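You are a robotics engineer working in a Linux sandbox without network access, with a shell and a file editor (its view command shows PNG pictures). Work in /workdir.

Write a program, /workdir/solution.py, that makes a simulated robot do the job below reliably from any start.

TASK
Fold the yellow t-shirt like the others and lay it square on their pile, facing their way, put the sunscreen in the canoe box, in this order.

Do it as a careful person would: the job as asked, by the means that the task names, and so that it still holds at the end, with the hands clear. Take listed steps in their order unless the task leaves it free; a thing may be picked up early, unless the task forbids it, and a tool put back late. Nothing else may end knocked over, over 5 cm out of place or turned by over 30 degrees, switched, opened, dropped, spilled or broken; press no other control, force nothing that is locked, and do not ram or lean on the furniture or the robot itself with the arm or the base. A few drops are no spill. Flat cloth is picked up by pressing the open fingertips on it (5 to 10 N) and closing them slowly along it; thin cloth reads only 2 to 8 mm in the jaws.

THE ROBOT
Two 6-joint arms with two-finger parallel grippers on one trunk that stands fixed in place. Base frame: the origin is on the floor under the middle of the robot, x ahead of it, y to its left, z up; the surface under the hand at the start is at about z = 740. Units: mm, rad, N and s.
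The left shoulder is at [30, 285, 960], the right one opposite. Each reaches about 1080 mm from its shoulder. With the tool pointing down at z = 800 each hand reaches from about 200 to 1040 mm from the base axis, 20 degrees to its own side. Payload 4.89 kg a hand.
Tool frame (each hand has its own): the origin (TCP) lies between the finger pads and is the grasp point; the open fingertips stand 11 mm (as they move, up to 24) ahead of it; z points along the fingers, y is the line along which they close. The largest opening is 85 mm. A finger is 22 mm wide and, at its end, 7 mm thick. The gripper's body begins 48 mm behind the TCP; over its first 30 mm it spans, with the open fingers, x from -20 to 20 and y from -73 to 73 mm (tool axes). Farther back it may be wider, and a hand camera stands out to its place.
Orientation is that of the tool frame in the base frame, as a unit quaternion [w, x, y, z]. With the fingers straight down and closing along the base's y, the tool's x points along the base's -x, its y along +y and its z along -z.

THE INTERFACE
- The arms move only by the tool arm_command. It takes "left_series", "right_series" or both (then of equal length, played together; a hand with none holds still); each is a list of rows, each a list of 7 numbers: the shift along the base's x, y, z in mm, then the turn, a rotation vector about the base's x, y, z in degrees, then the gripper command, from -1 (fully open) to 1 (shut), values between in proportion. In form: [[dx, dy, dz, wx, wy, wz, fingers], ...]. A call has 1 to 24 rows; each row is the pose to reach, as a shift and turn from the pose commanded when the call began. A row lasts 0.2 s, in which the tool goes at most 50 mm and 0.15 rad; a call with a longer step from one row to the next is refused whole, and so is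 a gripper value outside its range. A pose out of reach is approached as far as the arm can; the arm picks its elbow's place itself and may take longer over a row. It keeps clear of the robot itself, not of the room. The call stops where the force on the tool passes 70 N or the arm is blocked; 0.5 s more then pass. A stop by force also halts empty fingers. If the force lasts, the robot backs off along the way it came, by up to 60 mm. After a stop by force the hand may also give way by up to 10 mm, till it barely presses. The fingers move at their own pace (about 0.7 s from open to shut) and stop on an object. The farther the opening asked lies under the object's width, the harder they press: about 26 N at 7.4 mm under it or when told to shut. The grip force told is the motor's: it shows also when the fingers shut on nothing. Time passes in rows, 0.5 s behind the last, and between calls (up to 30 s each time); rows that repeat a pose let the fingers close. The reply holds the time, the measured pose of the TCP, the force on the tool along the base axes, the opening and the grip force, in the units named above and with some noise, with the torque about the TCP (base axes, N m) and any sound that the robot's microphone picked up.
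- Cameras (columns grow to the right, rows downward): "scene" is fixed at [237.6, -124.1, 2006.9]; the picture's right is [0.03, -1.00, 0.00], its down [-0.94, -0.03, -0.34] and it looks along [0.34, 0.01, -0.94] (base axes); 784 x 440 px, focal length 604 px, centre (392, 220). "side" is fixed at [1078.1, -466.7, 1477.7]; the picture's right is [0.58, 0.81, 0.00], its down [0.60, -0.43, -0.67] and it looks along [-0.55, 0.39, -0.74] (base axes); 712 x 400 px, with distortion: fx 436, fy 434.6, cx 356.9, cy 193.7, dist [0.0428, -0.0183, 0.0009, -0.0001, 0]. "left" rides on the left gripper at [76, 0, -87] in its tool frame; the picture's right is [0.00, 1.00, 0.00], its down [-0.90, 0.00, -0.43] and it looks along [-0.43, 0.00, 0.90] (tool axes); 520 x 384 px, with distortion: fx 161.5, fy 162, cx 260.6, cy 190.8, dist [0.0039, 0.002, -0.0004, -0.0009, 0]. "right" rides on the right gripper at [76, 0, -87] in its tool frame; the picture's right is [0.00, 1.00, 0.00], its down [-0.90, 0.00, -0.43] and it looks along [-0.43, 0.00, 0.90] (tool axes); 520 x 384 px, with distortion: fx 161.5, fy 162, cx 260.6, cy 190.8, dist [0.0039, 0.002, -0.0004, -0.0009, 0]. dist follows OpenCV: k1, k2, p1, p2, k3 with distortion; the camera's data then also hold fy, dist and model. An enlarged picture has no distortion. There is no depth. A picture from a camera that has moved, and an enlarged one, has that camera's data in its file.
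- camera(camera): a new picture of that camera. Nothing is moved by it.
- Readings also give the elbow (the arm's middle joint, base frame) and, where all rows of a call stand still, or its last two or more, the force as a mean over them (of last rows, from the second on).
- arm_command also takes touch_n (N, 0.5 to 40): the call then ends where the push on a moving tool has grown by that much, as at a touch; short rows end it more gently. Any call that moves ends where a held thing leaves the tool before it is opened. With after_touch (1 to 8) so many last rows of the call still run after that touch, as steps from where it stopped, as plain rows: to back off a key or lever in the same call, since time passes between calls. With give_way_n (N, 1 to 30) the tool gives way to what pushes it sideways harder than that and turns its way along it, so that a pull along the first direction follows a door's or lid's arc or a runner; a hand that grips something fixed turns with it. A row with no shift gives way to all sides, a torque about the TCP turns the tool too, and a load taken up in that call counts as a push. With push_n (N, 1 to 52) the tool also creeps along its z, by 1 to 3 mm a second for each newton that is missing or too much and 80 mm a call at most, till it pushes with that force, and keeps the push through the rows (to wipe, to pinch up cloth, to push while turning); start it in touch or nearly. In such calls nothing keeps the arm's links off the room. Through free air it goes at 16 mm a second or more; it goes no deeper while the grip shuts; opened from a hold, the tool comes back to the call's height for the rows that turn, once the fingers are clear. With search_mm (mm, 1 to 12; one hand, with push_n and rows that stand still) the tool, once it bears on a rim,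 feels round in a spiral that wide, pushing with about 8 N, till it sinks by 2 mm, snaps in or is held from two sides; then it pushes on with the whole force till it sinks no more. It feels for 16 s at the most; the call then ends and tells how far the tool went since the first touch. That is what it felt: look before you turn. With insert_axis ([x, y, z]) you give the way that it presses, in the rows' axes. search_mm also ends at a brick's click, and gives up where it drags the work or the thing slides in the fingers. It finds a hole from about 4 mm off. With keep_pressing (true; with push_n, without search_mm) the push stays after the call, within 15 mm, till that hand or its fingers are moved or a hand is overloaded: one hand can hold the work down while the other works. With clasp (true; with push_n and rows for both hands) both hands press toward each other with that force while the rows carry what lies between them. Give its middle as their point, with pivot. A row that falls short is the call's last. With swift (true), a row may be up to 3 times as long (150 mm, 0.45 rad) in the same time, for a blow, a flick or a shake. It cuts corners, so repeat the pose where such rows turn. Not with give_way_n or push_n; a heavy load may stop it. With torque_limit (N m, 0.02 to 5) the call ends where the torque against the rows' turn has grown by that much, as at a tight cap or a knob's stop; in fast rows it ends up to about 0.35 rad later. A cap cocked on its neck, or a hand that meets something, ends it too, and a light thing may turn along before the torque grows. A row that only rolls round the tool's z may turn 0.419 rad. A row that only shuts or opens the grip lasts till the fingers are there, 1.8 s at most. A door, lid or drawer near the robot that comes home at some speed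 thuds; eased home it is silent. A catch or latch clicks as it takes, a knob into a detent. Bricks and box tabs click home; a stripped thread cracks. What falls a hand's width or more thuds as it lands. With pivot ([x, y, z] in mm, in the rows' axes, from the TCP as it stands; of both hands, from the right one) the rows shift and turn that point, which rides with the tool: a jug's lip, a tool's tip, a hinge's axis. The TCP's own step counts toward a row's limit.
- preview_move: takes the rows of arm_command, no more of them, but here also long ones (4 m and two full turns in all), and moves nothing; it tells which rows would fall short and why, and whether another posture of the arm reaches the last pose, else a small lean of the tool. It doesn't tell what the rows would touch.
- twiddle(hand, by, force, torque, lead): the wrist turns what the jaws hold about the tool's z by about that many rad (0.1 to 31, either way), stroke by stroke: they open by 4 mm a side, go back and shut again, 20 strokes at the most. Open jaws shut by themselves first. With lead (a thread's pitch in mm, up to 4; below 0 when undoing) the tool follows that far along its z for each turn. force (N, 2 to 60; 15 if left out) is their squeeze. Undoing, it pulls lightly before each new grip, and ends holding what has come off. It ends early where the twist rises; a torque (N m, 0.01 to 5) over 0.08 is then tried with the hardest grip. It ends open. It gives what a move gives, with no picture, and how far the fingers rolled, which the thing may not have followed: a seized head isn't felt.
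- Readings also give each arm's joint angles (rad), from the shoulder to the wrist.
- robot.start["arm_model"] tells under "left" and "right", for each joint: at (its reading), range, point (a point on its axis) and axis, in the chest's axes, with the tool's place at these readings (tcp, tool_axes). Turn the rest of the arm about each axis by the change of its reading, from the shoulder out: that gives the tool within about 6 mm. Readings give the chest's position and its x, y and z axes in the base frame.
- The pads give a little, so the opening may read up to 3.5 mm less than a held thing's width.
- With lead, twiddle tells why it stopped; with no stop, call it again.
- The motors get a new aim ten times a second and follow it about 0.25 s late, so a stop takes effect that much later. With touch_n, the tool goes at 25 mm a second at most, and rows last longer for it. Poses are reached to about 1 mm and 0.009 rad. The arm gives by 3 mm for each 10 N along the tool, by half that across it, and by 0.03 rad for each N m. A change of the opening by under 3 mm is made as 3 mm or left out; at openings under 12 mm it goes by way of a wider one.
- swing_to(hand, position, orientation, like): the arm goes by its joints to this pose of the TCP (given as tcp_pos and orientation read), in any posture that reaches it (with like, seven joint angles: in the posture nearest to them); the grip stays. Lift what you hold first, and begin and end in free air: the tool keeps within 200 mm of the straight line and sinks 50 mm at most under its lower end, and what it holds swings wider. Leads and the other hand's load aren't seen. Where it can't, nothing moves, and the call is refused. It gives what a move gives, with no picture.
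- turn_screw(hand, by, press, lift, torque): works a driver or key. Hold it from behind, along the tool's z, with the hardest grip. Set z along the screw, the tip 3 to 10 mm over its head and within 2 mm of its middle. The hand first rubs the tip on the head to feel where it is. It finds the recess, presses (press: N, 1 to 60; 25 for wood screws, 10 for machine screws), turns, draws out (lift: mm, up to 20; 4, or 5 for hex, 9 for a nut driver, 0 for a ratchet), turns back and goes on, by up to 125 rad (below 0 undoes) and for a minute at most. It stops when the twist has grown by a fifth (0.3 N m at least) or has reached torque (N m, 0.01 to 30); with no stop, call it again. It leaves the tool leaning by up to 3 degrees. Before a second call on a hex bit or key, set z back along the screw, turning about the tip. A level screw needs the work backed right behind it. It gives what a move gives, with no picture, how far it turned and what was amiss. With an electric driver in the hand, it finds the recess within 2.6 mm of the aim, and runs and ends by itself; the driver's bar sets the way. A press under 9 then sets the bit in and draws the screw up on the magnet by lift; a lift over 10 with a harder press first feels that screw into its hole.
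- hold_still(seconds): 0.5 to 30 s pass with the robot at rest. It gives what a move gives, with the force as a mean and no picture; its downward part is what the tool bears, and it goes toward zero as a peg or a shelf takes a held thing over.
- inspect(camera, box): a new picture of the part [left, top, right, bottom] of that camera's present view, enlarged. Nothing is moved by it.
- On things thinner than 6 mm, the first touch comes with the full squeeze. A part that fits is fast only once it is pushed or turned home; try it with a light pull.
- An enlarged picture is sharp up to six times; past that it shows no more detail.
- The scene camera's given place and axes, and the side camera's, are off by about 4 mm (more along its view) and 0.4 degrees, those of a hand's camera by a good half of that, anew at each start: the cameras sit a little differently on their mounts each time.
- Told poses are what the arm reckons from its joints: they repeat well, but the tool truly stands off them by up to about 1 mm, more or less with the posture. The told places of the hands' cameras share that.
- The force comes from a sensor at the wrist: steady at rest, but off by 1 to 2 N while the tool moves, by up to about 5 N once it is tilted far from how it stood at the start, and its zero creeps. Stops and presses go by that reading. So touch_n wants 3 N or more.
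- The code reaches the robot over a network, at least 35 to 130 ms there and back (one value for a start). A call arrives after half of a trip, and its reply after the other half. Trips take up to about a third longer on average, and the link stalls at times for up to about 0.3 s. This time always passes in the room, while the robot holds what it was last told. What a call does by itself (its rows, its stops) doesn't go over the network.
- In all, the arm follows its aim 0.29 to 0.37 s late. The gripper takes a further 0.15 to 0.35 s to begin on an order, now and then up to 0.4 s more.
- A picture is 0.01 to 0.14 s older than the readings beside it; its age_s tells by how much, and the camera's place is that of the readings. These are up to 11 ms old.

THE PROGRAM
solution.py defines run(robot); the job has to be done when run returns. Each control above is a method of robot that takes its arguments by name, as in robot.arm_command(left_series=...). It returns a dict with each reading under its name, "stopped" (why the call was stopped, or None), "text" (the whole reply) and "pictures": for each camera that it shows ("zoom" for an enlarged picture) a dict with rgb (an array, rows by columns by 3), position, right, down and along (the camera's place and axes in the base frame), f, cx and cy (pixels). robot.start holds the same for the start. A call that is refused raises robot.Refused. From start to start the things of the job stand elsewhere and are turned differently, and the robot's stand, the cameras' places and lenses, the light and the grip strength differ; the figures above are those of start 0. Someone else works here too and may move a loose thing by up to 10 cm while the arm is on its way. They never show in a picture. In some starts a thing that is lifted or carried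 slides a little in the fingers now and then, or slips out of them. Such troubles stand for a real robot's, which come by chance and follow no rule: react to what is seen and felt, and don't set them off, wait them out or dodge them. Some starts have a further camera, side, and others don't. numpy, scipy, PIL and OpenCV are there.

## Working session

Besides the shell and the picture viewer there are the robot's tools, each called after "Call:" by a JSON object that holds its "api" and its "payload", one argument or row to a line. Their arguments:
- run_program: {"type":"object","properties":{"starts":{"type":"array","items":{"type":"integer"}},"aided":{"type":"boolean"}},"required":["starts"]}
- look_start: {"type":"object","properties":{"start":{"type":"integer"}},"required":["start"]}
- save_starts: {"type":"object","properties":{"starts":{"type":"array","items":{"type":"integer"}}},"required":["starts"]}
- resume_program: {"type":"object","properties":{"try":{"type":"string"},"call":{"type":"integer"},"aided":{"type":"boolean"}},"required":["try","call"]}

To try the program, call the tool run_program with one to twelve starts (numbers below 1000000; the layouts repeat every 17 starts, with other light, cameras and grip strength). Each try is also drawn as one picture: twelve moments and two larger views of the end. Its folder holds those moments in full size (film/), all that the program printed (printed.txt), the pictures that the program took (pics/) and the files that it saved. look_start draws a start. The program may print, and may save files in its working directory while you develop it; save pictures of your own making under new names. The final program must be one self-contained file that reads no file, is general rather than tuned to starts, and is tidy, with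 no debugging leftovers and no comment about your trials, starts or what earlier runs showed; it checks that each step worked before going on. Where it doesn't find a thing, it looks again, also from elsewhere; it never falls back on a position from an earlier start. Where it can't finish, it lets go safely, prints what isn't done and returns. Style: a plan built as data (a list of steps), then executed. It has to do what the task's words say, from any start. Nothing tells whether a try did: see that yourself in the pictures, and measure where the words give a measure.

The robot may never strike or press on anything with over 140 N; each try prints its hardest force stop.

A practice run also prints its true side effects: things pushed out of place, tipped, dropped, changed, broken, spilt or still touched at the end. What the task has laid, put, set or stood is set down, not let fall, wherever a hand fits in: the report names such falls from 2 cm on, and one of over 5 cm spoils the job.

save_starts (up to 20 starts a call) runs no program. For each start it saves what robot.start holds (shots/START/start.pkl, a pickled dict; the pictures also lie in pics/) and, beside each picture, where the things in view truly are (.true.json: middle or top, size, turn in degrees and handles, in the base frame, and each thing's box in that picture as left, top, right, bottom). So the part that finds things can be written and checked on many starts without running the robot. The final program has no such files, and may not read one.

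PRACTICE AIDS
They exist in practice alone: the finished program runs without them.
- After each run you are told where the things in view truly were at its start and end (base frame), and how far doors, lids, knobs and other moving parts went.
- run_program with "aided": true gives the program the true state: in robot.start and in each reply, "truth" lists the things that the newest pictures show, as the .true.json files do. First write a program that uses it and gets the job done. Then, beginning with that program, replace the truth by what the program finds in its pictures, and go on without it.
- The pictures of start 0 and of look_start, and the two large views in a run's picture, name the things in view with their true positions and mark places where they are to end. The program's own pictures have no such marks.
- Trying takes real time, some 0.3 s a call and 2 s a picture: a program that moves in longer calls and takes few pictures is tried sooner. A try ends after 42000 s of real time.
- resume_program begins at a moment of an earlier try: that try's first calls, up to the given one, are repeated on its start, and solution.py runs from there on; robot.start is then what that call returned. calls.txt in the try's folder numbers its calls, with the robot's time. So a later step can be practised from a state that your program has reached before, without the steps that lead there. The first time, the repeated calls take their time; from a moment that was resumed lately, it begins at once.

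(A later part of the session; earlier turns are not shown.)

```bash
cd /workdir; cat dev/m0.py dev/m1.py
```

```text
import cv2
import numpy as np
from scipy.spatial import cKDTree
from scipy.spatial.transform import Rotation

HANDS = ("left", "right")
SIDE = {"left": 1, "right": -1}
TABLE = 740.0                   # height of the table top
TIP = 24.0                      # nearly shut fingertips, ahead of the TCP
CAMERA = np.array([76.0, 0.0, -87.0])   # hand camera, in the tool frame
OPEN = 85.0


class Trouble(Exception):
    """A step cannot go on."""


# ---------------------------------------------------------------- geometry

def vec(*parts):
    return np.array(parts, float)


def unit(v):
    return v / np.linalg.norm(v)


def ray(degrees):
    return vec(np.cos(np.radians(degrees)), np.sin(np.radians(degrees)))


def bearing(v):
    return float(np.degrees(np.arctan2(v[1], v[0])))


def wrap(degrees):
    return (degrees + 180.0) % 360.0 - 180.0


class Frame:
    """A place on the table with a heading: u runs along it, v to its left."""

    def __init__(self, origin, heading):
        self.origin, self.heading = np.array(origin, float), float(heading)
        self.u, self.v = ray(heading), ray(heading + 90)

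    def at(self, u, v):
        return self.origin + u * self.u + v * self.v

    def local(self, points):
        return (points - self.origin) @ np.stack([self.u, self.v], 1)


class Pose:
    """A hand's pose: its fingertips' place and height over the table, its yaw (at 0 the
    fingers close along y), the lean of its body (degrees toward x, y) and its opening."""

    def __init__(self, xy, height, yaw, width=None, lean=(0, 0)):
        self.xy, self.height, self.yaw = np.array(xy, float), float(height), float(yaw)
        self.width, self.lean = width, np.array(lean, float)

    def but(self, **changes):
        return Pose(**{**vars(self), **changes})

    def rotation(self):
        tilt = Rotation.from_rotvec(np.radians([-self.lean[1], self.lean[0], 0]))
        return tilt * Rotation.from_euler("yz", [180, self.yaw], degrees=True)

    def tcp(self):
        return vec(*self.xy, TABLE + self.height) - self.rotation().apply([0, 0, TIP])

    def toward(self, other, part):
        return Pose(**{key: value + (getattr(other, key) - value) * part
                       for key, value in vars(self).items()})


def arm_base(hand):
    return vec(60, 420 * SIDE[hand], 960)


def arm_geometry(hand, pose):
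    """The arm's azimuth at a pose, and the distance from its shoulder to its wrist."""
    z = pose.rotation().apply([0, 0, 1])
    wrist = pose.tcp() - 242 * z - arm_base(hand)
    offset = np.arcsin(min(1.0, 134 / np.linalg.norm(wrist[:2])))
    azimuth = bearing(wrist) + SIDE[hand] * np.degrees(offset)
    ahead, aside = vec(*ray(azimuth), 0), vec(*ray(azimuth + 90), 0)
    wrist = wrist - 100 * unit(np.cross(z, aside))
    return azimuth, float(np.hypot(wrist @ ahead, wrist[2]))


def within_reach(hand, pose, toward=None):
    """The pose, leaning as little further (toward the arm's base) as the reach needs."""
    if toward is None:
        toward = unit(arm_base(hand)[:2] - pose.xy)
    for degrees in range(50):
        for sign in (1, -1):
            leaning = pose.but(lean=pose.lean + sign * degrees * toward)
            if 165 < arm_geometry(hand, leaning)[1] < 795:
                return leaning
    raise Trouble("a place is out of the %s hand's reach" % hand)


def unwound(hand, pose):
    """The pose with its yaw counted the way round that the wrist can roll."""
    azimuth = arm_geometry(hand, pose)[0]
    return pose.but(yaw=azimuth + wrap(pose.yaw - azimuth))


# ---------------------------------------------------------------- the arms

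class Arms:
    """Moves the hands through poses and keeps the newest readings."""

    def __init__(self, robot):
        self.robot, self.reading = robot, robot.start
        self.asked = {h: self.width(h) if self.squeeze(h) < 2 else 0.0 for h in HANDS}

    def width(self, hand):
        return self.reading[hand + "_width"]

    def squeeze(self, hand):
        return self.reading[hand + "_grasp_force"]

    def pose(self, hand):
        w, x, y, z = self.reading[hand + "_orientation"]
        rotation = Rotation.from_quat([x, y, z, w])
        up = -rotation.apply([0, 0, 1])
        lean = ray(bearing(up)) * np.degrees(np.arccos(min(1.0, up[2])))
        tips = np.array(self.reading[hand + "_tcp_pos"]) - TIP * up
        pose = Pose(tips[:2], tips[2] - TABLE, 0, self.asked[hand], lean)
        level = Rotation.from_rotvec(np.radians([lean[1], -lean[0], 0])) * rotation
        return unwound(hand, pose.but(yaw=bearing(level.apply([0, 1, 0])) - 90))

    def play(self, tracks, **options):
        """Sends one row for each pose of the hands' tracks, which are equally long."""
        for first in range(0, len(next(iter(tracks.values()))), 24):
            series = {}
            for hand, track in tracks.items():
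                now, rows = self.pose(hand), track[first:first + 24]
                series[hand + "_series"] = [
                    [*(row.tcp() - now.tcp()).tolist(),
                     *(row.rotation() * now.rotation().inv()).as_rotvec(degrees=True).tolist(),
                     float(np.clip(1 - 2 * row.width / OPEN, -1, 1))] for row in rows]
                self.asked[hand] = rows[-1].width
            self.reading = self.robot.arm_command(**series, **options)
            if options:
                continue
            for hand, track in tracks.items():
                goal = track[first:first + 24][-1]
                miss = np.linalg.norm(self.pose(hand).tcp() - goal.tcp())
                if self.reading["stopped"] or miss > 12:
                    raise Trouble("the %s hand did not get through (%s)"
                                  % (hand, self.reading["stopped"] or "it fell short"))

    def move(self, step=44, **ways):
        """Takes the hands through their lists of poses, leg by leg together."""
        now = {hand: self.pose(hand) for hand in ways}
        tracks = {hand: [] for hand in ways}
        for leg in range(max(map(len, ways.values()))):
            goals, rows = {}, 1
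            for hand, way in ways.items():
                goal = unwound(hand, within_reach(hand, way[min(leg, len(way) - 1)]))
                goals[hand] = goal.but(width=now[hand].width) if goal.width is None else goal
                turn = np.hypot(goal.yaw - now[hand].yaw, np.linalg.norm(goal.lean - now[hand].lean))
                rows = max(rows, np.linalg.norm(goal.tcp() - now[hand].tcp()) / step, turn / 7.5)
            rows = int(np.ceil(rows))
            for hand in ways:
                tracks[hand] += [now[hand].toward(goals[hand], (k + 1) / rows) for k in range(rows)]
            now = goals
        self.play(tracks)

    def set_fingers(self, hands, widths, **options):
        self.play({h: [self.pose(h).but(width=w) for w in widths] for h in hands}, **options)


# ---------------------------------------------------------------- pictures

CLEAR_ROWS = 215                # a hand camera's rows that the fingers leave free


def project(picture, points):
    """Pixels of base-frame points."""
    offset = points - np.asarray(picture["position"])
    depth = np.maximum(offset @ np.asarray(picture["along"]), 1.0)
    x, y = (offset @ np.asarray(picture[axis]) / depth for axis in ("right", "down"))
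    if picture.get("dist") is not None:
        k1, k2, p1, p2 = picture["dist"][:4]
        r2 = np.minimum(x * x + y * y, 9.0)
        gain = 1 + k1 * r2 + k2 * r2 * r2
        x, y = (x * gain + 2 * p1 * x * y + p2 * (r2 + 2 * x * x),
                y * gain + 2 * p2 * x * y + p1 * (r2 + 2 * y * y))
    return np.stack([picture["f"] * x + picture["cx"],
                     picture.get("fy", picture["f"]) * y + picture["cy"]], -1)


class Blob:
    """A patch of one colour: its outline on the table and whether the view cuts it off."""

    def __init__(self, outline, cut):
        self.outline, self.cut = outline, cut
        moments = cv2.moments(outline.astype(np.float32))
        self.area = moments["m00"]
        self.middle = vec(moments["m10"], moments["m01"]) / self.area

    def farthest(self, direction):
        return self.outline[np.argmax(self.outline @ direction)]

    def depth_of(self, point):
        """How far a point lies inside the outline (below 0: outside)."""
        return cv2.pointPolygonTest(self.outline.astype(np.float32), tuple(map(float, point)), True)


class TopView:
    """A picture redrawn as seen from straight above, true at one height over the table.
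    Colours are told relative to the table's, which takes out the camera's colour cast."""

    def __init__(self, picture, middle, radius, height):
        self.picture, self.height = picture, height
        self.scale = max(0.5, radius / 400)
        self.corner = np.asarray(middle, float) - radius
        steps = np.arange(0, 2 * radius, self.scale)
        x, y = np.meshgrid(self.corner[0] + steps, self.corner[1] + steps)
        pixels = project(picture, np.dstack([x, y, np.full_like(x, TABLE + height)])).astype(np.float32)
        image = picture["rgb"].astype(np.float32)
        self.seen = ((pixels >= 1) & (pixels <= vec(*image.shape[1::-1]) - 2)).all(-1)
        image = cv2.GaussianBlur(image, (0, 0), 0.7)
        self.rgb = cv2.remap(image, pixels[..., 0], pixels[..., 1], cv2.INTER_LINEAR) + 4
        red, _, blue = self.rgb.transpose(2, 0, 1)
        cool = self.seen & (blue > 0.97 * red) & (blue < 1.7 * red) & (blue > 65)
        self.table = np.median(self.rgb[cool], 0) if cool.sum() > 200 else vec(100, 114, 125)
        shade = np.log(self.rgb / self.table)
        self.redness, self.yellowness = shade[..., 0] - shade[..., 1], shade[..., 1] - shade[..., 2]
        self.light = shade.mean(-1)

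    def mask(self, colour):
        r, y, light = self.redness, self.yellowness, self.light
        return self.seen & {
            "table": lambda: (abs(r) < 0.12) & (abs(y) < 0.12) & (light > -0.55),
            "yellow": lambda: (y > 0.55) & (r > 0.15) & (r < 0.28 + 0.36 * y),
            "orange": lambda: (y > 0.45) & (r > 0.28 + 0.38 * y),
            "white": lambda: (light > 0.35) & (abs(r - 0.15) < 0.2) & (abs(y - 0.15) < 0.22),
            "green": lambda: (y - r > 0.15) & (r < 0.08) & (light < -0.1),
        }[colour]()

    def blobs(self, *colours, least=100.0, gap=2.0):
        """The patches of these colours, the largest first."""
        mask = np.any([self.mask(colour) for colour in colours], 0).astype(np.uint8)
        disc = cv2.getStructuringElement(cv2.MORPH_ELLIPSE, (2 * int(np.ceil(gap / self.scale)) + 1,) * 2)
        mask = cv2.morphologyEx(mask, cv2.MORPH_OPEN, np.ones((3, 3), np.uint8))
        mask = cv2.morphologyEx(mask, cv2.MORPH_CLOSE, disc)
        inner = cv2.erode(self.seen.astype(np.uint8), np.ones((5, 5), np.uint8), borderValue=0)
        found = []
        for contour in cv2.findContours(mask, cv2.RETR_EXTERNAL, cv2.CHAIN_APPROX_NONE)[0]:
            if cv2.contourArea(contour) * self.scale ** 2 >= least:
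                cells = contour[:, 0]
                found.append(Blob(self.corner + cells * self.scale, not inner[cells[:, 1], cells[:, 0]].all()))
        return sorted(found, key=lambda blob: -blob.area)


class Block:
    """A roughly rectangular patch: a frame at its middle, its length and its width."""

    def __init__(self, blob, heading):
        self.blob = blob
        for _ in range(3):
            u, v = Frame(blob.middle, heading).local(blob.outline).T
            sides = abs(u - (u.max() + u.min()) / 2) < 0.36 * np.ptp(u)
            left, right = (np.polyfit(u[sides & (s * v > 0)], v[sides & (s * v > 0)], 1) for s in (1, -1))
            heading += np.degrees(np.arctan((left[0] + right[0]) / 2))
        self.length, self.width = np.ptp(u), left[1] - right[1]
        middle = Frame(blob.middle, heading).at((u.max() + u.min()) / 2, (left[1] + right[1]) / 2)
        self.frame = Frame(middle, heading)


def squareness(blob):
    """The heading, within 45 degrees of straight ahead, of the least rectangle round a patch."""
    return (cv2.minAreaRect(blob.outline.astype(np.float32))[2] + 45) % 90 - 45


class OpenShirt:
    """A t-shirt lying open: a frame from the collar's top toward the hem, and its measures."""

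    def __init__(self, blob):
        self.blob = blob
        points, tree = blob.outline[::6], cKDTree(blob.outline)

        def lopsidedness(heading):
            across = ray(heading + 90)
            return tree.query(points - 2 * np.outer((points - blob.middle) @ across, across))[0].mean()

        rough = Frame(blob.middle, min(range(-90, 90), key=lopsidedness))
        self.lopsided = lopsidedness(rough.heading)
        tips = [blob.farthest(s * rough.v) for s in (1, -1)]
        if rough.local(np.mean(tips, 0))[0] > 0:
            rough, tips = Frame(blob.middle, rough.heading + 180), tips[::-1]
        hem = [blob.farthest(rough.u + s * rough.v) for s in (1, -1)]
        axis = Frame(np.mean(hem, 0), bearing(hem[0] - hem[1] + tips[0] - tips[1]) - 90)
        u, v = axis.local(blob.outline).T
        self.length = -u.min()
        self.frame = Frame(axis.at(u.min(), 0), axis.heading)
        self.half_hem = np.linalg.norm(hem[0] - hem[1]) / 2
        self.half_span = np.linalg.norm(tips[0] - tips[1]) / 2
        self.tip_u = self.frame.local(np.mean(tips, 0))[0]

    def shoulder_u(self, offset):
        """How far below the collar's top the shoulders lie, this far from the middle."""
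        u, v = self.frame.local(self.blob.outline).T
        return np.mean([u[abs(v - s * offset) < 2].min() for s in (1, -1)])


def level_seen_twice(pictures, middle, radius=50):
    """The height over the table at which two pictures of a patterned top agree."""
    x, y = np.meshgrid(*(np.arange(m - radius, m + radius, 2.0) for m in middle))

    def agreement(height):
        patches = []
        for picture in pictures:
            pixels = project(picture, np.dstack([x, y, np.full_like(x, TABLE + height)])).astype(np.float32)
            patches.append(cv2.remap(picture["rgb"], pixels[..., 0], pixels[..., 1], cv2.INTER_LINEAR))
        return cv2.matchTemplate(*patches, cv2.TM_CCOEFF_NORMED)[0, 0]

    return float(max(range(0, 150), key=agreement))
```

```bash
cd /workdir; cat dev/lib.py dev/f1.py dev/f2.py dev/e4.py
```

```text
import time, numpy as np, cv2
from scipy.spatial.transform import Rotation as Rot, Slerp
HANDS=('left','right')
DOWN=Rot.from_quat([0,1,0,0])
def rz(d): return Rot.from_euler('z',d,degrees=True)
def ry(d): return Rot.from_euler('y',d,degrees=True)
def rx(d): return Rot.from_euler('x',d,degrees=True)
def down(yaw=0): return rz(yaw)*DOWN
def q2r(q): return Rot.from_quat([q[1],q[2],q[3],q[0]])
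def r2q(r): q=r.as_quat(); return [float(q[3]),float(q[0]),float(q[1]),float(q[2])]
def gcmd(w): return float(np.clip(1-2*w/85,-1,1))
class Arms:
    def __init__(s,robot):
        s.robot=robot; s.r=robot.start
        s.w={h:(s.r[h+'_width'] if s.r[h+'_grasp_force']<3 else 0) for h in HANDS}
    def pos(s,h): return np.array(s.r[h+'_tcp_pos'],float)
    def rot(s,h): return q2r(s.r[h+'_orientation'])
    def show(s,tag=''):
        r=s.r
        print(tag,'t=%.1f'%r['clock'],r.get('stopped'),*['| %s %s F%s w%.1f g%.1f'%(h[0],r[h+'_tcp_pos'],r[h+'_force'],r[h+'_width'],r[h+'_grasp_force']) for h in HANDS],flush=True)
    def play(s,tracks,**kw):
        n=max(len(t) for t in tracks.values())
        for i in range(0,n,24):
            a={}
            for h,t in tracks.items():
                p0,r0=s.pos(h),s.rot(h)
                t=t+[t[-1]]*(n-len(t))
                a[h+'_series']=[[*map(float,p-p0),*map(float,np.degrees((r*r0.inv()).as_rotvec())),gcmd(w)] for p,r,w in t[i:i+24]]
                s.w[h]=t[i:i+24][-1][2]
            s.r=s.robot.arm_command(**a,**kw)
            if s.r['stopped']: break
        return s.r
    def path(s,step=40,turn=0.13,hold=0,**ways):
        """ways: hand -> list of (pos, rot, width); legs are kept in step"""
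        cur={h:(s.pos(h),s.rot(h),s.w[h]) for h in ways}
        tr={h:[] for h in ways}
        for k in range(max(len(w) for w in ways.values())):
            nxt={}
            for h,w in ways.items():
                g=tuple(w[min(k,len(w)-1)])+(None,None)
                nxt[h]=tuple(c if v is None else (np.array(v,float) if i==0 else v) for i,(v,c) in enumerate(zip(g[:3],cur[h])))
            n=max(1,*[int(np.ceil(max(np.linalg.norm(nxt[h][0]-cur[h][0])/step,(nxt[h][1]*cur[h][1].inv()).magnitude()/turn))) for h in ways])
            for h in ways:
                (p0,r0,w0),(p1,r1,w1)=cur[h],nxt[h]
                d=(r1*r0.inv()).as_rotvec()
                for i in range(1,n+1):
                    f=i/n; tr[h].append((p0+(p1-p0)*f,Rot.from_rotvec(d*f)*r0,w0+(w1-w0)*f))
            cur=nxt
        for h in ways: tr[h]+= [tr[h][-1]]*hold
        return tr
    def go(s,step=40,turn=0.13,hold=0,kw={},**ways):
        return s.play(s.path(step,turn,hold,**ways),**kw)
    def still(s,hands,widths,**kw):
        return s.play({h:[(s.pos(h),s.rot(h),w) for w in widths] for h in hands},**kw)
    def pic(s,c): return s.robot.camera(camera=c)['pictures'][c]
    def zoom(s,c,box): return s.robot.inspect(camera=c,box=[int(b) for b in box])['pictures']['zoom']
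TZ=740.0; TIP=24.0
def V(*a): return np.array(a,float)
def unit(a): a=np.asarray(a,float); return a/np.linalg.norm(a)
def tip(xy,h,R,w=None): return (V(xy[0],xy[1],TZ+h)-R.apply([0,0,TIP]),R,w)
def lean(d,deg):
    """turn that leans the hand's body toward horizontal direction d"""
    return Rot.from_rotvec(np.radians(deg)*np.cross([0,0,1],[d[0],d[1],0]))
def ang(u): return float(np.degrees(np.arctan2(u[1],u[0])))
def dirv(a): return V(np.cos(np.radians(a)),np.sin(np.radians(a)))
def perp(u): return V(-u[1],u[0])
def truth(A,name='yellow t-shirt'):
    for t in A.r.get('truth',[]):
        if t['name']==name: return t
def project(cam,P):
    P=np.asarray(P,float)-np.asarray(cam['position'])
    z=P@np.asarray(cam['along']); x=P@np.asarray(cam['right'])/z; y=P@np.asarray(cam['down'])/z
    return np.stack([cam['f']*x+cam['cx'],cam.get('fy',cam['f'])*y+cam['cy']],-1)
def watch(A,cams,c,r=260,h=60):
    for n,cam in cams.items():
        p=project(cam,[c[0],c[1],TZ+h]); d=np.linalg.norm(V(c[0],c[1],TZ+h)-cam['position']); k=r*cam['f']/d
        H,W=cam['rgb'].shape[:2]
        b=[max(0,p[0]-k*1.3),max(0,p[1]-k*.8),min(W,p[0]+k*1.3),min(H,p[1]+k*.8)]
        try: A.zoom(n,b)
        except Exception as e: print('zoom',e)
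def pinch(A,pts,w=30,h0=45,force=7,top=4):
    A.go(**{h:[tip(p,h0,R,w),tip(p,top,R,w)] for h,(p,R) in pts.items()},step=45)
    hs=list(pts)
    A.still(hs,[w]*2,push_n=force)
    A.still(hs,list(np.linspace(w,0,5))[1:]+[0],push_n=force); A.show('pinched')
def release(A,hs,w=22,up=70,away=None):
    ways={}
    for h in hs:
        p,R=A.pos(h),A.rot(h); d=V(0,0,0) if away is None else V(*away[h],0)
        ways[h]=[(p,R,w),(p,R,w),(p+d*.5+[0,0,up*.4],R,w),(p+d+[0,0,up],R,w)]
    A.go(**ways,step=25); A.show('released')
BASE={'left':V(60,420,960),'right':V(60,-420,960)}
def stretch(h,p,R):
    z=R.apply([0,0,1]); q=p-242*z-BASE[h]; r=np.hypot(q[0],q[1]); sg=1 if h=='left' else -1
    th=np.arctan2(q[1],q[0])+sg*np.arcsin(min(1,134/r))
    e=V(np.cos(th),np.sin(th),0); n=V(-e[1],e[0],0); a=unit(np.cross(z,n))
    a=a if a@e>0 or abs(a@e)<.05 else -a
    w=q-100*a
    return float(np.hypot(w@e,w[2]))
def reach(h,xy,hh,R,w=None,lim=795):
    d=unit(BASE[h][:2]-V(*xy))
    for deg in range(0,60,2):
        t=tip(xy,hh,lean(d,deg)*R,w)
        if stretch(h,t[0],t[1])<lim: break
    return t
def aim(cam_pos,target,up_hint):
    """tool pose that puts the hand camera at cam_pos looking at target"""
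    a=unit(V(*target)-V(*cam_pos)); d=unit(V(*up_hint)-a*(a@V(*up_hint))); r=np.cross(d,a)
    C=np.array([[0,1,0],[-.9027,0,-.4302],[-.4302,0,.9027]]).T
    R=Rot.from_matrix(np.stack([r,d,a],1)@C.T)
    return V(*cam_pos)-R.apply([76,0,-87]),R
def handwatch(A,h,c,r=200,hh=50):
    R=A.rot(h); cam=dict(position=A.pos(h)+R.apply([76,0,-87]),right=R.apply([0,1,0]),down=R.apply([-.9027,0,-.4302]),along=R.apply([-.4302,0,.9027]),f=161.5,cx=260.,cy=191.,rgb=np.zeros((384,520,3)))
    watch(A,{h:cam},c,r,hh)
import sys
LOG=open('log.txt','w')
def log(*a): print(*a,file=LOG,flush=True)
Arms.show=lambda s,tag='': log(tag,'t=%.1f'%s.r['clock'],s.r.get('stopped') or '',*['| %s %s F%s w%.1f g%.1f'%(h[0],np.round(s.r[h+'_tcp_pos']).astype(int).tolist(),np.round(s.r[h+'_force']).astype(int).tolist(),s.r[h+'_width'],s.r[h+'_grasp_force']) for h in HANDS])
def azimuth(h,xy):
    q=V(*xy[:2])-BASE[h][:2]; return ang(q)+(1 if h=='left' else -1)*np.degrees(np.arcsin(134/np.linalg.norm(q)))
def reach_along(h,xy,hh,R,d,w=None,lim=795):
    for deg in range(0,40,1):
        t=tip(xy,hh,lean(d,deg)*R,w)
        if stretch(h,t[0],t[1])<lim: break
    return deg
def flip_keys(n,u,xe,psi=-12,rl=0):
    v=perp(u); a=n+u*24+v*92; b=n+u*418+v*92; half=np.linalg.norm(b-a)/2+3
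    a0=ang(u); a1=180+psi; U=dirv(psi); W=perp(U)
    yl=max(-180,azimuth('left',b)-168-a0)
    tl=reach_along('left',b,0,down(a0+yl),-u)
    grip={'right':lean(u,rl)*down(a0),'left':lean(-u,tl)*down(a0+yl)}
    hem=V(max(365,xe+30+16+258*W[0]),320); Me=hem+U*half; M0=(a+b)/2
    keys=[(M0+V(-15,-15),a0,45),(V(min(M0[0]-40,660),M0[1]-40),a0+22,230),(V(560,150),80,400),(Me-W*340+U*40,a1-25,390),(Me-W*350,a1,365),
          (Me-W*310,a1,325),(Me-W*170,a1,175),(Me-W*80,a1,80),(Me-W*22,a1,28),(Me,a1,20)]
    ways={h:[] for h in HANDS}
    for i,(M,al,hh) in enumerate(keys):
        for h,sg in (('left',1),('right',-1)):
            R=rz(al-a0)*grip[h] if i<2 else down(al+(yl if h=='left' else 0))
            ways[h].append(reach(h,M+dirv(al)*sg*half,hh,R))
    return {'right':(a,grip['right']),'left':(b,grip['left'])},ways
def pv(A,tag,**ways):
    a={}
    for h,t in ways.items():
        p0,r0=A.pos(h),A.rot(h)
        a[h+'_series']=[[*map(float,p-p0),*map(float,np.degrees((r*r0.inv()).as_rotvec())),0] for p,r,w in t]
    try:
        r=A.robot.preview_move(**a); print(tag,'->',r['text'][:330].replace('\n',' | ').replace('; another posture of the arm reaches the last pose',''))
    except Exception as e: print(tag,'EXC',e)
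IDS={237:0,397:17,727:34,606:51,597:68,468:20,551:37,826:54,816:71}
_play=Arms.play
def play(s,tracks,**kw):
    r=_play(s,tracks,**kw)
    if 'push_n' not in kw and 'touch_n' not in kw:
        for h,t in tracks.items():
            e=np.linalg.norm(s.pos(h)-t[-1][0])
            if e>6: log('!!! SHORT',h,round(e),r['text'][:260].replace('\n',' | '))
    return r
Arms.play=play
def pinch(A,pts,w=34,h0=45,force=7,top=4,slide=None):
    W=w if isinstance(w,dict) else {h:w for h in pts}
    A.go(**{h:[tip(p,h0,R,W[h]),tip(p,top,R,W[h])] for h,(p,R) in pts.items()},step=45,turn=.145,hold=1)
    hs=list(pts)
    A.play({h:[(A.pos(h),A.rot(h),W[h])]*2 for h in hs},push_n=force)
    tr={}
    for h in hs:
        d=V(*slide[h],0) if slide else V(0,0,0)
        ws=list(np.linspace(W[h],18,4))[1:]+[0,0,0,0]
        tr[h]=[(A.pos(h)+d*(W[h]-max(x,4))/2,A.rot(h),x) for x in ws]
    A.play(tr,push_n=force); A.show('pinched')
    for k in range(2):
        weak=[h for h in hs if A.r[h+'_grasp_force']<10]
        if not weak: break
        A.still(weak,[0]*4); A.show('wait')
        weak=[h for h in hs if A.r[h+'_grasp_force']<10]
        if not weak: break
        A.still(weak,[16,0,0,0]); A.show('regrip')
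def letgo(A,hs,w=24,back=50):
    ways={}
    for h in hs:
        p,R=A.pos(h),A.rot(h); z=R.apply([0,0,1])
        ways[h]=[(p,R,w),(p,R,w),(p-z*back*.5,R,w),(p-z*back+[0,0,20],R,w)]
    A.go(**ways,step=25); A.show('released')
def shirt(A):
    t=truth(A); log(t); return t
def survey(A,c,psi,hh=300,rpark=None):
    W=perp(dirv(psi))
    ways=dict(left=[tip(c-W*25,hh,down(psi-90),85)])
    if rpark: ways['right']=[rpark]
    A.go(**ways,step=48,turn=.145)
    A.zoom('left',[110,10,410,232]); return shirt(A)
def tractrix(g0,a0,g1,a1,L,n=60,k=1.0):
    r0,r1=g0-dirv(a0)*L,g1-dirv(a1)*L; d=np.linalg.norm(r1-r0)*k
    t=np.linspace(0,1,n)[:,None]; m0,m1=dirv(a0)*d,dirv(a1)*d
    r=(2*t**3-3*t**2+1)*r0+(t**3-2*t**2+t)*m0+(-2*t**3+3*t**2)*r1+(t**3-t**2)*m1
    dr=(6*t**2-6*t)*r0+(3*t**2-4*t+1)*m0+(-6*t**2+6*t)*r1+(3*t**2-2*t)*m1
    e=dr/np.linalg.norm(dr,axis=1)[:,None]
    return r+e*L,np.degrees(np.unwrap(np.arctan2(e[:,1],e[:,0])))
def boxdist(p,C,U,hl=114,hw=95):
    q=np.abs([(p-C)@U,(p-C)@perp(U)])-[hl,hw]
    return np.linalg.norm(np.maximum(q,0))+min(max(q),0)
def run(robot):
    t0=time.time()
    A=Arms(robot); P=robot.start['pictures']; cams={'side':P['side']}
    sid=IDS[int(P['scene']['position'][0])]
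    v2,v4={0:('a','diag'),17:('b','side'),34:('c','cornerU'),51:('a','side'),68:('c','diag'),20:('b','cornerU'),37:('a','cornerU'),54:('b','diag'),71:('c','side')}[sid]; log('VAR',v2,v4)
    C,pa=(V(720,508),13) if sid%17==0 else (V(666,519),8); xe=250
    t=[t for t in robot.start['truth'] if t['name']=='yellow t-shirt'][0]
    n=V(*t['neck'][:2]); u=unit((V(*t['own_corners'][0][:2])+V(*t['own_corners'][1][:2]))/2-n)
    psi=-12; U=dirv(psi); W=perp(U)
    g,ways=flip_keys(n,u,xe,psi,15)
    A.go(left=[tip(g['left'][0]-u*60,120,down(-85),34),tip(g['left'][0],60,g['left'][1],34)],right=[tip(g['right'][0]+V(0,-250),200,down(0),34)],step=48,turn=.145)
    pinch(A,g,w=36)
    A.go(step=28,**{h:ways[h][:2] for h in HANDS}); A.show('lifted')
    A.go(step=35,hold=3,**{h:ways[h][2:5] for h in HANDS}); A.show('turned'); watch(A,cams,V(480,50),300,150)
    A.go(step=22,**{h:ways[h][5:] for h in HANDS}); A.show('laid')
    letgo(A,HANDS)
    c=(ways['left'][-1][0][:2]+ways['right'][-1][0][:2])/2-W*150
    t=survey(A,c,psi,320,tip(c+U*170-W*300,150,down(psi)))
    log('time',time.time()-t0)
    # P2
    n=V(*t['neck'][:2]); hc=V(*t['own_corners'][0][:2]); st=V(*t['own_corners'][3][:2])
    for k in range(3): U=unit(n-(hc+W*166)); W=perp(U)
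    psi=ang(U); log('psi',psi)
    off=lambda p: (n-p)@W-90
    R=down(psi); wS=34
    gs=st+W*(48-wS/2)-U*6; es=off(st)-48
    if v2=='a': gh=hc+W*25+U*15; eh=off(hc)-42; Rh=R; wH=34; sl=W
    if v2=='b': gh=hc+W*12+U*26; eh=off(hc)-12; Rh=down(psi+90); wH=36; sl=U
    if v2=='c': gh=hc+W*8+U*15; eh=off(hc)-28; Rh=lean(-W,5)*R; wH=40; sl=W
    A.go(left=[tip(gh,70,Rh,wH)],step=48,turn=.145)
    pinch(A,{'right':(gs,R),'left':(gh,Rh)},w={'right':wS,'left':wH},slide={'right':W,'left':sl})
    ways={}
    for h,e,R0,ln in (('right',es,R,0),('left',eh,Rh,40)):
        p0=(A.pos(h)+A.rot(h).apply([0,0,TIP]))[:2]
        if h=='left' and v2=='b': p0=p0-U*10
        ways[h]=[reach(h,p0+W*(e*(1-np.cos(th))-6*th/np.pi),4+e*.88*np.sin(th)+14*min(1,th),lean(W,ln*th/np.pi)*R0) for th in np.linspace(0,np.pi,9)[1:]]
    A.go(step=22,**{h:ways[h][:4] for h in HANDS}); A.show('mid'); watch(A,cams,n-U*220,280,60)
    A.go(step=22,**{h:ways[h][4:] for h in HANDS}); A.show('over')
    letgo(A,HANDS)
    c=n-U*215
    t=survey(A,c,psi,280,tip(c+U*190-W*220,130,down(psi+60)))
    log('time',time.time()-t0)
    # P3
    n=V(*t['neck'][:2]); cs=np.array(t['corners'])[:,:2]; s=(cs-c)@U; hem=cs[s<0].mean(0); top=cs[s>0].mean(0)
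    U=unit(top-hem); W=perp(U); psi=ang(U); n=n+W*((top-n)@W); L=(n-hem)@U; log('strip',psi,L)
    Rs={'left':down(psi-90),'right':down(psi+90)}; sg={'left':1,'right':-1}
    tl=reach_along('right',n-U*27-W*70,0,Rs['right'],-W); Rs['right']=lean(-W,tl)*Rs['right']
    A.go(**{h:[tip(n-U*27+W*sg[h]*72,90,Rs[h],40)] for h in HANDS},step=48,turn=.145)
    pinch(A,{h:(n-U*27+W*sg[h]*70,Rs[h]) for h in HANDS},w=40,top=8,slide={h:-U for h in HANDS})
    e=(L+6)/2-47; Rs={'left':down(psi-90),'right':down(psi+90)}
    ways={h:[reach(h,n-U*(47+e*(1-np.cos(th))-4*th/np.pi)+W*sg[h]*72,6+e*.85*np.sin(th)+18*min(1,th),lean(-U,30*max(0,th/np.pi*2-1))*Rs[h]) for th in np.linspace(0,np.pi,11)[1:]] for h in HANDS}
    A.go(step=25,**{h:ways[h][:5] for h in HANDS}); A.show('mid'); watch(A,cams,n-U*260,250,60)
    A.go(step=22,**{h:ways[h][5:] for h in HANDS}); A.show('over')
    letgo(A,HANDS)
    c=hem+U*105
    PU=dirv(pa); PW=perp(PU)
    t=survey(A,c,psi,230,tip(c-W*300+U*60,200,down(psi+90)))
    log('time',time.time()-t0)
    # P4
    cs=np.array(t['corners'])[:,:2]; s=(cs-cs.mean(0))@U; F=cs[s>0].mean(0); B=cs[s<0].mean(0); U=unit(F-B); W=perp(U); psi=ang(U)
    wid=np.ptp((cs[s>0]-F)@W); c=F-U*110; log('package',F,psi,wid)
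    rp,rR=aim((*(C-PW*430-PU*130),TZ+250),(*(C-PW*120-PU*60),TZ+110),(0,0,1))
    look=lambda r=260: handwatch(A,'right',C-PW*90-PU*50,r,60)
    if v4=='side':
        g0=c+U*96; R=down(psi-90)
        A.go(left=[tip(g0,80,lean(U,10)*R,45)],step=48,turn=.145)
        pinch(A,{'left':(g0,lean(U,10)*R)},w=45,top=12,h0=60,slide={'left':-U})
        G,al=tractrix(c+U*76,psi,C-PW*250+PU*76,pa,160,n=14)
        A.go(left=[tip(p,26,down(a-90)) for p,a in zip(G,al)],step=30); letgo(A,['left'],w=30)
        t=survey(A,C-PW*250,pa,230); U=PU
        cs=np.array(t['corners'])[:,:2]; s=(cs-cs.mean(0))@U; F=cs[s>0].mean(0); B=cs[s<0].mean(0); U=unit(F-B); W=perp(U); psi=ang(U)
        wid=np.ptp((cs[s>0]-F)@W); c=F-U*110; log('package',F,psi,wid)
    if v4=='diag': loc=V(110-24,wid/2-24); ca=42
    if v4=='cornerU': loc=V(110-14,wid/2-26); ca=0
    if v4=='side': loc=V(5,wid/2-14); ca=90
    g0=c+U*loc[0]+W*loc[1]; cd=dirv(psi+ca); R=down(psi+ca-90)
    A.go(left=[tip(g0,80,lean(cd,10)*R,45)],step=48,turn=.145)
    pinch(A,{'left':(g0,lean(cd,10)*R)},w=45,top=12,h0=60,slide={'left':-cd})
    loc=loc-dirv(ca)*20; g0=c+U*loc[0]+W*loc[1]
    b=ang(loc); r=np.linalg.norm(loc); Lr=r+7000/r
    g1=C+PU*loc[0]+PW*loc[1]+dirv(pa+b)*8
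    G,al=tractrix(g0,psi+b,g1,pa+b,Lr)
    S=np.r_[0,np.cumsum(np.linalg.norm(np.diff(G,axis=0),axis=1))]
    way=[]
    for s in np.linspace(0,S[-1],int(S[-1]/18)+1)[1:]:
        p=V(np.interp(s,S,G[:,0]),np.interp(s,S,G[:,1])); a=np.interp(s,S,al); d=boxdist(p,C,PU); left=S[-1]-s
        hh=np.interp(d,[30,140],[110,35]); hh=min(hh,np.interp(left,[0,25,110,190],[62,70,85,115]))
        way.append(tip(p,hh,down(a-b+ca-90)))
    log('path',[np.round(w[0]).astype(int).tolist() for w in way[::3]])
    k=len(way)
    if k>14: A.go(left=way[:k-14],step=25)
    A.go(right=[(rp,rR)],step=48,turn=.145); look()
    for i in (14,10,6): A.go(left=(way[max(0,k-i):max(1,k-i+4)] if i>6 else way[k-i:]),step=25); look()
    A.show('on pile')
    letgo(A,['left'],w=30)
    A.go(left=[tip(C+PU*30,260,down(pa),85)],step=48,turn=.145); handwatch(A,'right',C,180,70); handwatch(A,'left',C,200,50)
    shirt(A); log('time',time.time()-t0)
```

```bash
cd /workdir; cat dev/fake.py dev/vt.py dev/s1.py dev/kin.py dev/sheet.py dev/vis.py dev/orth.py; cat dev/layouts.json | head -c 3000; ls runs; ls runs/008_start37 runs/008_start37/pics
```

```text
"""kinematic stand-in for the robot: checks row limits, joint limits and gaps between the arms"""
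import sys,pickle; sys.path.insert(0,'/workdir/dev')
import numpy as np, kin
from scipy.spatial.transform import Rotation as Rot
class Fake:
    class Refused(Exception): pass
    def __init__(s,i=0,quiet=False):
        s.start=pickle.load(open(f'/workdir/shots/{i}/start.pkl','rb')); s.r=dict(s.start); s.t=0; s.tag=''; s.quiet=quiet; s.worst={}; s.q={}
    def pr(s,h):
        w,x,y,z=s.r[h+'_orientation']; return np.array(s.r[h+'_tcp_pos']),Rot.from_quat([x,y,z,w])
    def note(s,k,v,info=''):
        k=(s.tag,k)
        if k not in s.worst or v<s.worst[k][0]: s.worst[k]=(round(float(v),2),info)
    def arm_command(s,left_series=None,right_series=None,**kw):
        ser={'left':left_series,'right':right_series}; p0={h:s.pr(h) for h in ser}; cur=dict(p0); s.r=dict(s.r)
        n=len(left_series or right_series); assert 1<=n<=24
        if left_series and right_series: assert len(left_series)==len(right_series)
        for i in range(n):
            P={}
            for h,rows in ser.items():
                if rows:
                    r=rows[i]; p=p0[h][0]+r[:3]; R=Rot.from_rotvec(r[3:6],degrees=True)*p0[h][1]
                    s.note('step',50-np.linalg.norm(p-cur[h][0])); s.note('turn',.15-(R*cur[h][1].inv()).magnitude())
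                    cur[h]=(p,R); w=(1-r[6])/2*85
                    s.r[h+'_width']=max(w,3.3); s.r[h+'_grasp_force']=25 if w<1 else 0
                q,P[h],d=kin.ik(h,*cur[h])
                s.note('reach',815-d,h); m=np.minimum(q-kin.LIM[:,0],kin.LIM[:,1]-q); m[2]=kin.LIM[2,1]-q[2]
                if h in s.q and abs(q[5]-s.q[h][5])>1: s.note('joint',-9,h+' wraps')
                s.q[h]=q
                s.note('joint',m.min(),f'{h} j{m.argmin()}'); g=kin.selfgap(P[h],h); s.note('self',g[0],h+' '+g[1])
                s.note('low',min(P[h][k][2] for k in ('cam','fl','w2','w1','w0'))-740,h)
            g=kin.gap(P['left'],P['right']); s.note('gap',g[0],g[1])
        for h in ser:
            p,R=cur[h]; q=R.as_quat(); s.r[h+'_tcp_pos']=p.tolist(); s.r[h+'_orientation']=[q[3],q[0],q[1],q[2]]
        s.t+=n*.2+.5; s.r['clock']=s.t; s.r['stopped']=None
        return s.r
    def camera(s,camera): return dict(s.r,truth=s.truth())
    def inspect(s,camera,box): return dict(s.r,truth=s.truth(),pictures={'zoom':None})
    def truth(s): return []
    def report(s,lim=dict(step=0,turn=0,reach=8,joint=.05,self=15,gap=30,low=50)):
        return {k:v for k,v in s.worst.items() if v[0]<lim[k[1]]}
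import sys,glob,json
sys.path.insert(0,'/workdir/dev')
import vis
exec(open('/workdir/dev/m0.py').read()); exec(open('/workdir/dev/m1.py').read())
L=json.load(open('/workdir/dev/layouts.json'))
def pics(i): return [vis.loadpic(f) for f in sorted(glob.glob('/workdir/'+L[str(i)]['dir']+'/pics/*.png')) if '/000_' not in f]
def crop(p):
    p=dict(p)
    if 'dist' in p: p['rgb']=p['rgb'][:CLEAR_ROWS]
    return p
def paint(t):
    im=np.clip(t.rgb,0,255).astype(np.uint8)//3
    for c,col in dict(table=(60,80,160),yellow=(255,255,0),orange=(255,0,0),white=(255,255,255),green=(0,200,0)).items(): im[t.mask(c)]=col
    return im
def up(im): return np.ascontiguousarray(im.transpose(1,0,2)[::-1,::-1])
def viewpose(hand,xy,height,yaw):
    d=ray(yaw)
    return Pose(np.array(xy)+d*(76-0.1*height),height-111,yaw,OPEN)
def run(robot):
    A=Arms(robot)
    pic=lambda h: robot.camera(camera=h)
    zoom=lambda h,b: robot.inspect(camera=h,box=b)
    A.move(left=[viewpose('left',(680,110),500,-90)],right=[viewpose('right',(720,-330),420,0)])
    pic('left'); zoom('left',[110,0,410,222]); pic('right'); zoom('right',[110,0,410,222])
    A.move(left=[viewpose('left',(740,540),400,0)],right=[viewpose('right',(740,-200),400,0)])
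    pic('left'); r=zoom('left',[110,0,410,222]); pic('right'); zoom('right',[110,0,410,222])
    T={t['name']:t for t in sorted(robot.camera(camera='left')['truth'],key=lambda t:t.get('centre',[0,0,0])[2])}
    T.update({t['name']:t for t in robot.camera(camera='right')['truth'] if 'folded' not in t['name']})
    import json; json.dump(T,open('truth.json','w'))
    A.move(left=[viewpose('left',T['folded yellow t-shirt']['centre'][:2],300,0)],right=[viewpose('right',T['sunscreen']['centre'][:2],300,0)])
    zoom('left',[110,0,410,222]); zoom('right',[110,0,410,222])
    A.move(right=[viewpose('right',T['canoe box']['centre'][:2],300,0)])
    zoom('right',[110,0,410,222])
import numpy as np
from scipy.spatial.transform import Rotation as Rot
SIDE={'left':1,'right':-1}
LIM=np.array([[-2.967,2.967],[-1.658,1.955],[.035,2.862],[-1.152,4.765],[-2.967,2.967],[-3.054,3.054]])
def ik(h,p,R):
    """joints (6), chain points; left-arm maths, right mirrored"""
    s=SIDE[h]; M=np.array([1,s,1.]); B=np.array([60,420,960.])
    X,Y,Z=(R.as_matrix().T*M); p=np.asarray(p)*M
    w2=p-242*Z-B; r=np.hypot(w2[0],w2[1])
    if r<136: return None,None,1e3
    th=np.arctan2(w2[1],w2[0])+np.arcsin(134/r)
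    e=np.array([np.cos(th),np.sin(th),0]); n=np.array([-e[1],e[0],0]); k=np.array([0,0,1.])
    a=np.cross(n,Z)*-1; a/=np.linalg.norm(a)
    w1=w2-100*a; x,z=w1@e,w1[2]; d=np.hypot(x,z)
    c=(d*d-425**2-392.2**2)/(2*425*392.2); q4=np.arccos(np.clip(c,-1,1))
    q2=np.arctan2(x,z)-np.arctan2(392.2*np.sin(q4),425+392.2*np.cos(q4))
    q5=q2+q4+np.pi/2-np.arctan2(a@e,a[2]); q5=(q5+1.3)%(2*np.pi)-1.3
    q6=np.arccos(np.clip(-Z@n,-1,1))
    q7=np.arctan2(X@np.cross(Z,a),-X@a)
    q=np.array([-th,q2,q4,q5,q6,q7])
    el=425*(np.sin(q2)*e+np.cos(q2)*k); wr=x*e+z*k
    pts=dict(sh=-138*n,e1=el-138*n,e2=el-7*n,w0=wr-7*n,w1=wr-134*n,w2=w2,fl=w2+100*Z,tcp=p-B,cam=p-B+76*X-87*Z)
    return q,{k_:(v+B)*M for k_,v in pts.items()},d
LINKS=[('sh','e1',60),('e1','e2',60),('e2','w0',48),('w0','w1',45),('w1','w2',45),('w2','fl',45),('fl','tcp',38),('fl','cam',25)]
def segd(a,b,c,d):
    t=np.linspace(0,1,25)[:,None]; P=a+(b-a)*t; u=np.clip((P-c)@(d-c)/((d-c)@(d-c)),0,1)[:,None]
    return np.linalg.norm(P-(c+(d-c)*u),axis=1).min()
def gap(A,B):
    return min((segd(A[a],A[b],B[c],B[d])-r-s,a+b+'/'+c+d) for a,b,r in LINKS for c,d,s in LINKS)
def selfgap(A,h):
    base=(np.array([60,420*SIDE[h],780.]),np.array([60,420*SIDE[h],1000.]))
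    out=[(segd(A[a],A[b],A[c],A[d])-r-s,a+b+'/'+c+d) for a,b,r in LINKS[:1] for c,d,s in LINKS[3:]]
    out+=[(segd(A[a],A[b],A[c],A[d])-r-s,a+b+'/'+c+d) for a,b,r in LINKS[2:3] for c,d,s in LINKS[5:]]
    out+=[(segd(*base,A[c],A[d])-70-s,'base/'+c+d) for c,d,s in LINKS[2:]]
    return min(out)
import sys,glob
sys.path.insert(0,'/workdir/dev')
from vis import *
run=sys.argv[1]; n=int(sys.argv[2]) if len(sys.argv)>2 else 3; W=int(sys.argv[3]) if len(sys.argv)>3 else 520
sel=sys.argv[4] if len(sys.argv)>4 else ':'
fs=[f for f in sorted(glob.glob(f'/workdir/runs/{run}/pics/*.png')) if not f.split('/')[-1].startswith('000')]
fs=eval(f'fs[{sel}]') if ':' in sel else [fs[int(i)] for i in sel.split(',')]
ims=[]
for f in fs:
    im=cv2.imread(f)[...,::-1]; s=min(W/im.shape[1],W*.68/im.shape[0]); im=cv2.resize(im,None,fx=s,fy=s,interpolation=cv2.INTER_AREA).copy()
    cv2.putText(im,f.split('/')[-1][:-4],(3,14),0,.45,(255,255,255),1); ims.append(im)
save(sys.argv[5] if len(sys.argv)>5 else '/tmp/a.png',tile(ims,n)); print(len(fs))
import numpy as np, cv2, pickle, json
def project(cam,P):
    P=np.asarray(P,float)-np.asarray(cam['position'])
    z=P@np.asarray(cam['along']); x=P@np.asarray(cam['right'])/z; y=P@np.asarray(cam['down'])/z
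    if cam.get('dist') is not None:
        k1,k2,p1,p2,k3=cam['dist']; r2=x*x+y*y; g=1+k1*r2+k2*r2**2+k3*r2**3
        x,y=x*g+2*p1*x*y+p2*(r2+2*x*x), y*g+p1*(r2+2*y*y)+2*p2*x*y
    u=cam['f']*x+cam['cx']; v=cam.get('fy',cam['f'])*y+cam['cy']
    u=np.where(z>0,u,-1e4)
    return np.stack([u,v],-1)
def ortho(cam,z=742,x0=150,x1=1150,y0=-700,y1=900,s=2.0):
    xs=np.arange(x1,x0,-s); ys=np.arange(y1,y0,-s)
    X,Y=np.meshgrid(xs,ys,indexing='ij')
    uv=project(cam,np.stack([X,Y,np.full_like(X,z)],-1)).astype(np.float32)
    return cv2.remap(cam['rgb'],uv[...,0],uv[...,1],cv2.INTER_LINEAR)
def grid(im,x1,y1,s,step=100):
    im=im.copy();h,w=im.shape[:2]
    for x in range(-2000,2000,step):
        r=int(round((x1-x)/s))
        if 0<=r<h: cv2.line(im,(0,r),(w,r),(255,255,255),1) if 0 else None; im[r,::6]=255; cv2.putText(im,str(x),(0,r-2),0,0.35,(255,255,255),1)
    for y in range(-2000,2000,step):
        c=int(round((y1-y)/s))
        if 0<=c<w: im[::6,c]=255; cv2.putText(im,str(y),(c+2,10),0,0.35,(255,255,255),1)
    return im
def load(i): return pickle.load(open(f'/workdir/shots/{i}/start.pkl','rb'))
def loadpic(path):
    c=json.load(open(path.replace('.png','.json'))); c['rgb']=cv2.imread(path)[...,::-1].copy(); return c
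def save(p,im): cv2.imwrite(p,im[...,::-1])
def tile(ims,n):
    h=max(i.shape[0] for i in ims); w=max(i.shape[1] for i in ims)
    ims=[np.pad(i,((0,h-i.shape[0]),(0,w-i.shape[1]),(0,0))) for i in ims]
    while len(ims)%n: ims.append(ims[0]*0)
    return np.vstack([np.hstack(ims[j:j+n]) for j in range(0,len(ims),n)])
import sys,glob,re
sys.path.insert(0,'/workdir/dev')
from vis import *
def ortho_c(cam,c,psi,z,hl=280,hw=220,s=1.0):
    U=np.array([np.cos(np.radians(psi)),np.sin(np.radians(psi))]); W=np.array([-U[1],U[0]])
    a,b=np.meshgrid(np.arange(-hw,hw,s),np.arange(-hl,hl,s),indexing='ij')
    P=np.stack([c[0]+b*U[0]-a*W[0],c[1]+b*U[1]-a*W[1],np.full_like(a,z,dtype=float)],-1)
    uv=project(cam,P).astype(np.float32)
    return cv2.remap(cam['rgb'],uv[...,0],uv[...,1],cv2.INTER_CUBIC)
def ticks(im,hl,hw,s,step=50):
    im=im.copy()
    for x in range(-500,501,step):
        for y in range(-500,501,step):
            cv2.circle(im,(int((x+hl)/s),int((y+hw)/s)),1,(255,255,255) if x or y else (255,0,0),-1)
    return im
{"0": {"shirt": {"name": "yellow t-shirt", "centre": [712.0, 75.0, 742.0], "corners": [[614.0, 335.0, 743.0], [581.0, -169.0, 743.0], [932.0, -106.0, 742.0], [954.0, 226.0, 742.0]], "top_z": 748.0, "own_corners": [[932.0, -106.0, 742.0], [954.0, 226.0, 742.0], [614.0, 335.0, 743.0], [581.0, -169.0, 743.0]], "lies_open": 1.0, "neck": [509.0, 89.0, 742.0], "box": [185, 113, 420, 308]}, "pile": {"name": "folded yellow t-shirt", "centre": [720.0, 508.0, 771.0], "size": [189.0, 229.0, 21.0], "yaw": 103.0, "tilt": 0, "foot_top_z": [761.0, 782.0]}, "box": {"name": "canoe box", "centre": [642.0, -328.0, 767.0], "size": [150.0, 110.0, 55.0], "yaw": 67.0, "tilt": 0, "foot_top_z": [740.0, 795.0]}, "bottle": {"name": "sunscreen", "centre": [809.0, -384.0, 789.0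], "size": [38.0, 38.0, 98.0], "yaw": 96.0, "tilt": 0, "foot_top_z": [740.0, 838.0]}, "dir": "runs/009_start0"}, "1": {"shirt": {"name": "yellow t-shirt", "centre": [757.0, 36.0, 742.0], "corners": [[984.0, 208.0, 742.0], [636.0, 285.0, 743.0], [649.0, -219.0, 743.0], [993.0, -125.0, 742.0]], "top_z": 748.0, "own_corners": [[993.0, -125.0, 742.0], [984.0, 208.0, 742.0], [636.0, 285.0, 743.0], [649.0, -219.0, 743.0]], "lies_open": 1.0, "neck": [554.0, 31.0, 742.0], "box": [359, 98, 609, 340]}, "pile": {"name": "folded yellow t-shirt", "centre": [827.0, 484.0, 771.0], "size": [189.0, 229.0, 21.0], "yaw": 98.0, "tilt": 0, "foot_top_z": [761.0, 782.0]}, "box": {"name": "canoe box", "centre": [640.0, -336.0, 767.0], "size": [150.0, 110.0, 55.0], "yaw": 116.0, "tilt": 0, "foot_top_z": [740.0, 795.0]}, "bottle": {"name": "sunscreen", "centre": [861.0, -320.0, 789.0], "size": [38.0, 38.0, 98.0], "yaw": 175.0, "tilt": 0, "foot_top_z": [740.0, 838.0]}, "dir": "runs/009_start1"}, "2": {"shirt": {"name": "yellow t-shirt", "centre": [623.0, 131.0, 742.0], "corners": [[858.0, 293.0, 742.0], [513.0, 386.0, 743.0], [503.0, -119.0, 743.0], [851.0, -40.0, 742.0]], "top_z": 748.0, "own_corners": [[851.0, -40.0, 742.0], [858.0, 293.0, 742.0], [513.0, 386.0, 743.0], [503.0, -119.0, 743.0]], "lies_open": 1.0, "neck": [420.0, 135.0, 742.0], "box": [214, 38, 458, 285]}, "pile": {"name": "folded yellow t-shirt", "centre": [732.0, 560.0, 771.0], "size": [189.0, 229.0, 21.0], "yaw": 109.0, "tilt": 0, "foot_top_z": [761.0, 782.0]}, "box": {"name": "canoe box", "centre": [648.0, -282.0, 767.0], "size": [150.0, 110.0, 55.0], "yaw": 84.0, "tilt": 0, "foot_top_z": [740.0, 795.0]}, "bottle": {"name": "sunscreen", "centre": [871.0, -297.0, 789.0], "size": [38.0, 38.0, 98.0], "yaw": -50.0, "tilt": 0, "foot_top_z":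 [740.0, 838.0]}, "dir": "runs/009_start2"}, "3": {"shirt": {"name": "yellow t-shirt", "centre": [680.0, 74.0, 742.0], "corners": [[892.0, 265.0, 742.0], [539.0, 313.0, 743.0], [593.0, -189.0, 743.0], [928.0, -66.0, 742.0]], "top_z": 748.0, "own_corners": [[928.0, -66.0, 742.0], [892.0, 265.0, 742.0], [539.0, 313.0, 743.0], [593.0, -189.0, 743.0]], "lies_open": 1.0, "neck": [478.0, 52.0, 742.0], "box": [351, 236, 654, 440]}, "p002_start0
003_start0
003_start3
004_start0
006_start0
006_start17
006_start20
006_start34
006_start51
006_start68
007_start0
008_start0
008_start17
008_start20
008_start34
008_start37
008_start51
008_start54
008_start68
008_start71
009_start0
009_start1
009_start2
009_start3
009_start4
009_start5
009_start6
009_start7
009_start8
010_start10
010_start11
010_start12
010_start13
010_start14
010_start15
010_start16
010_start9
runs/008_start37:
calls.txt
film
film.png
log.txt
pics
printed.txt
solution.py

runs/008_start37/pics:
000_left.json
000_left.png
000_right.json
000_right.png
000_scene.json
000_scene.png
000_side.json
000_side.png
014_zoom.json
014_zoom.png
021_zoom.json
021_zoom.png
030_zoom.json
030_zoom.png
035_zoom.json
035_zoom.png
046_zoom.json
046_zoom.png
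051_zoom.json
051_zoom.png
060_zoom.json
060_zoom.png
062_zoom.json
062_zoom.png
064_zoom.json
064_zoom.png
067_zoom.json
067_zoom.png
070_zoom.json
070_zoom.png
071_zoom.json
071_zoom.png
```

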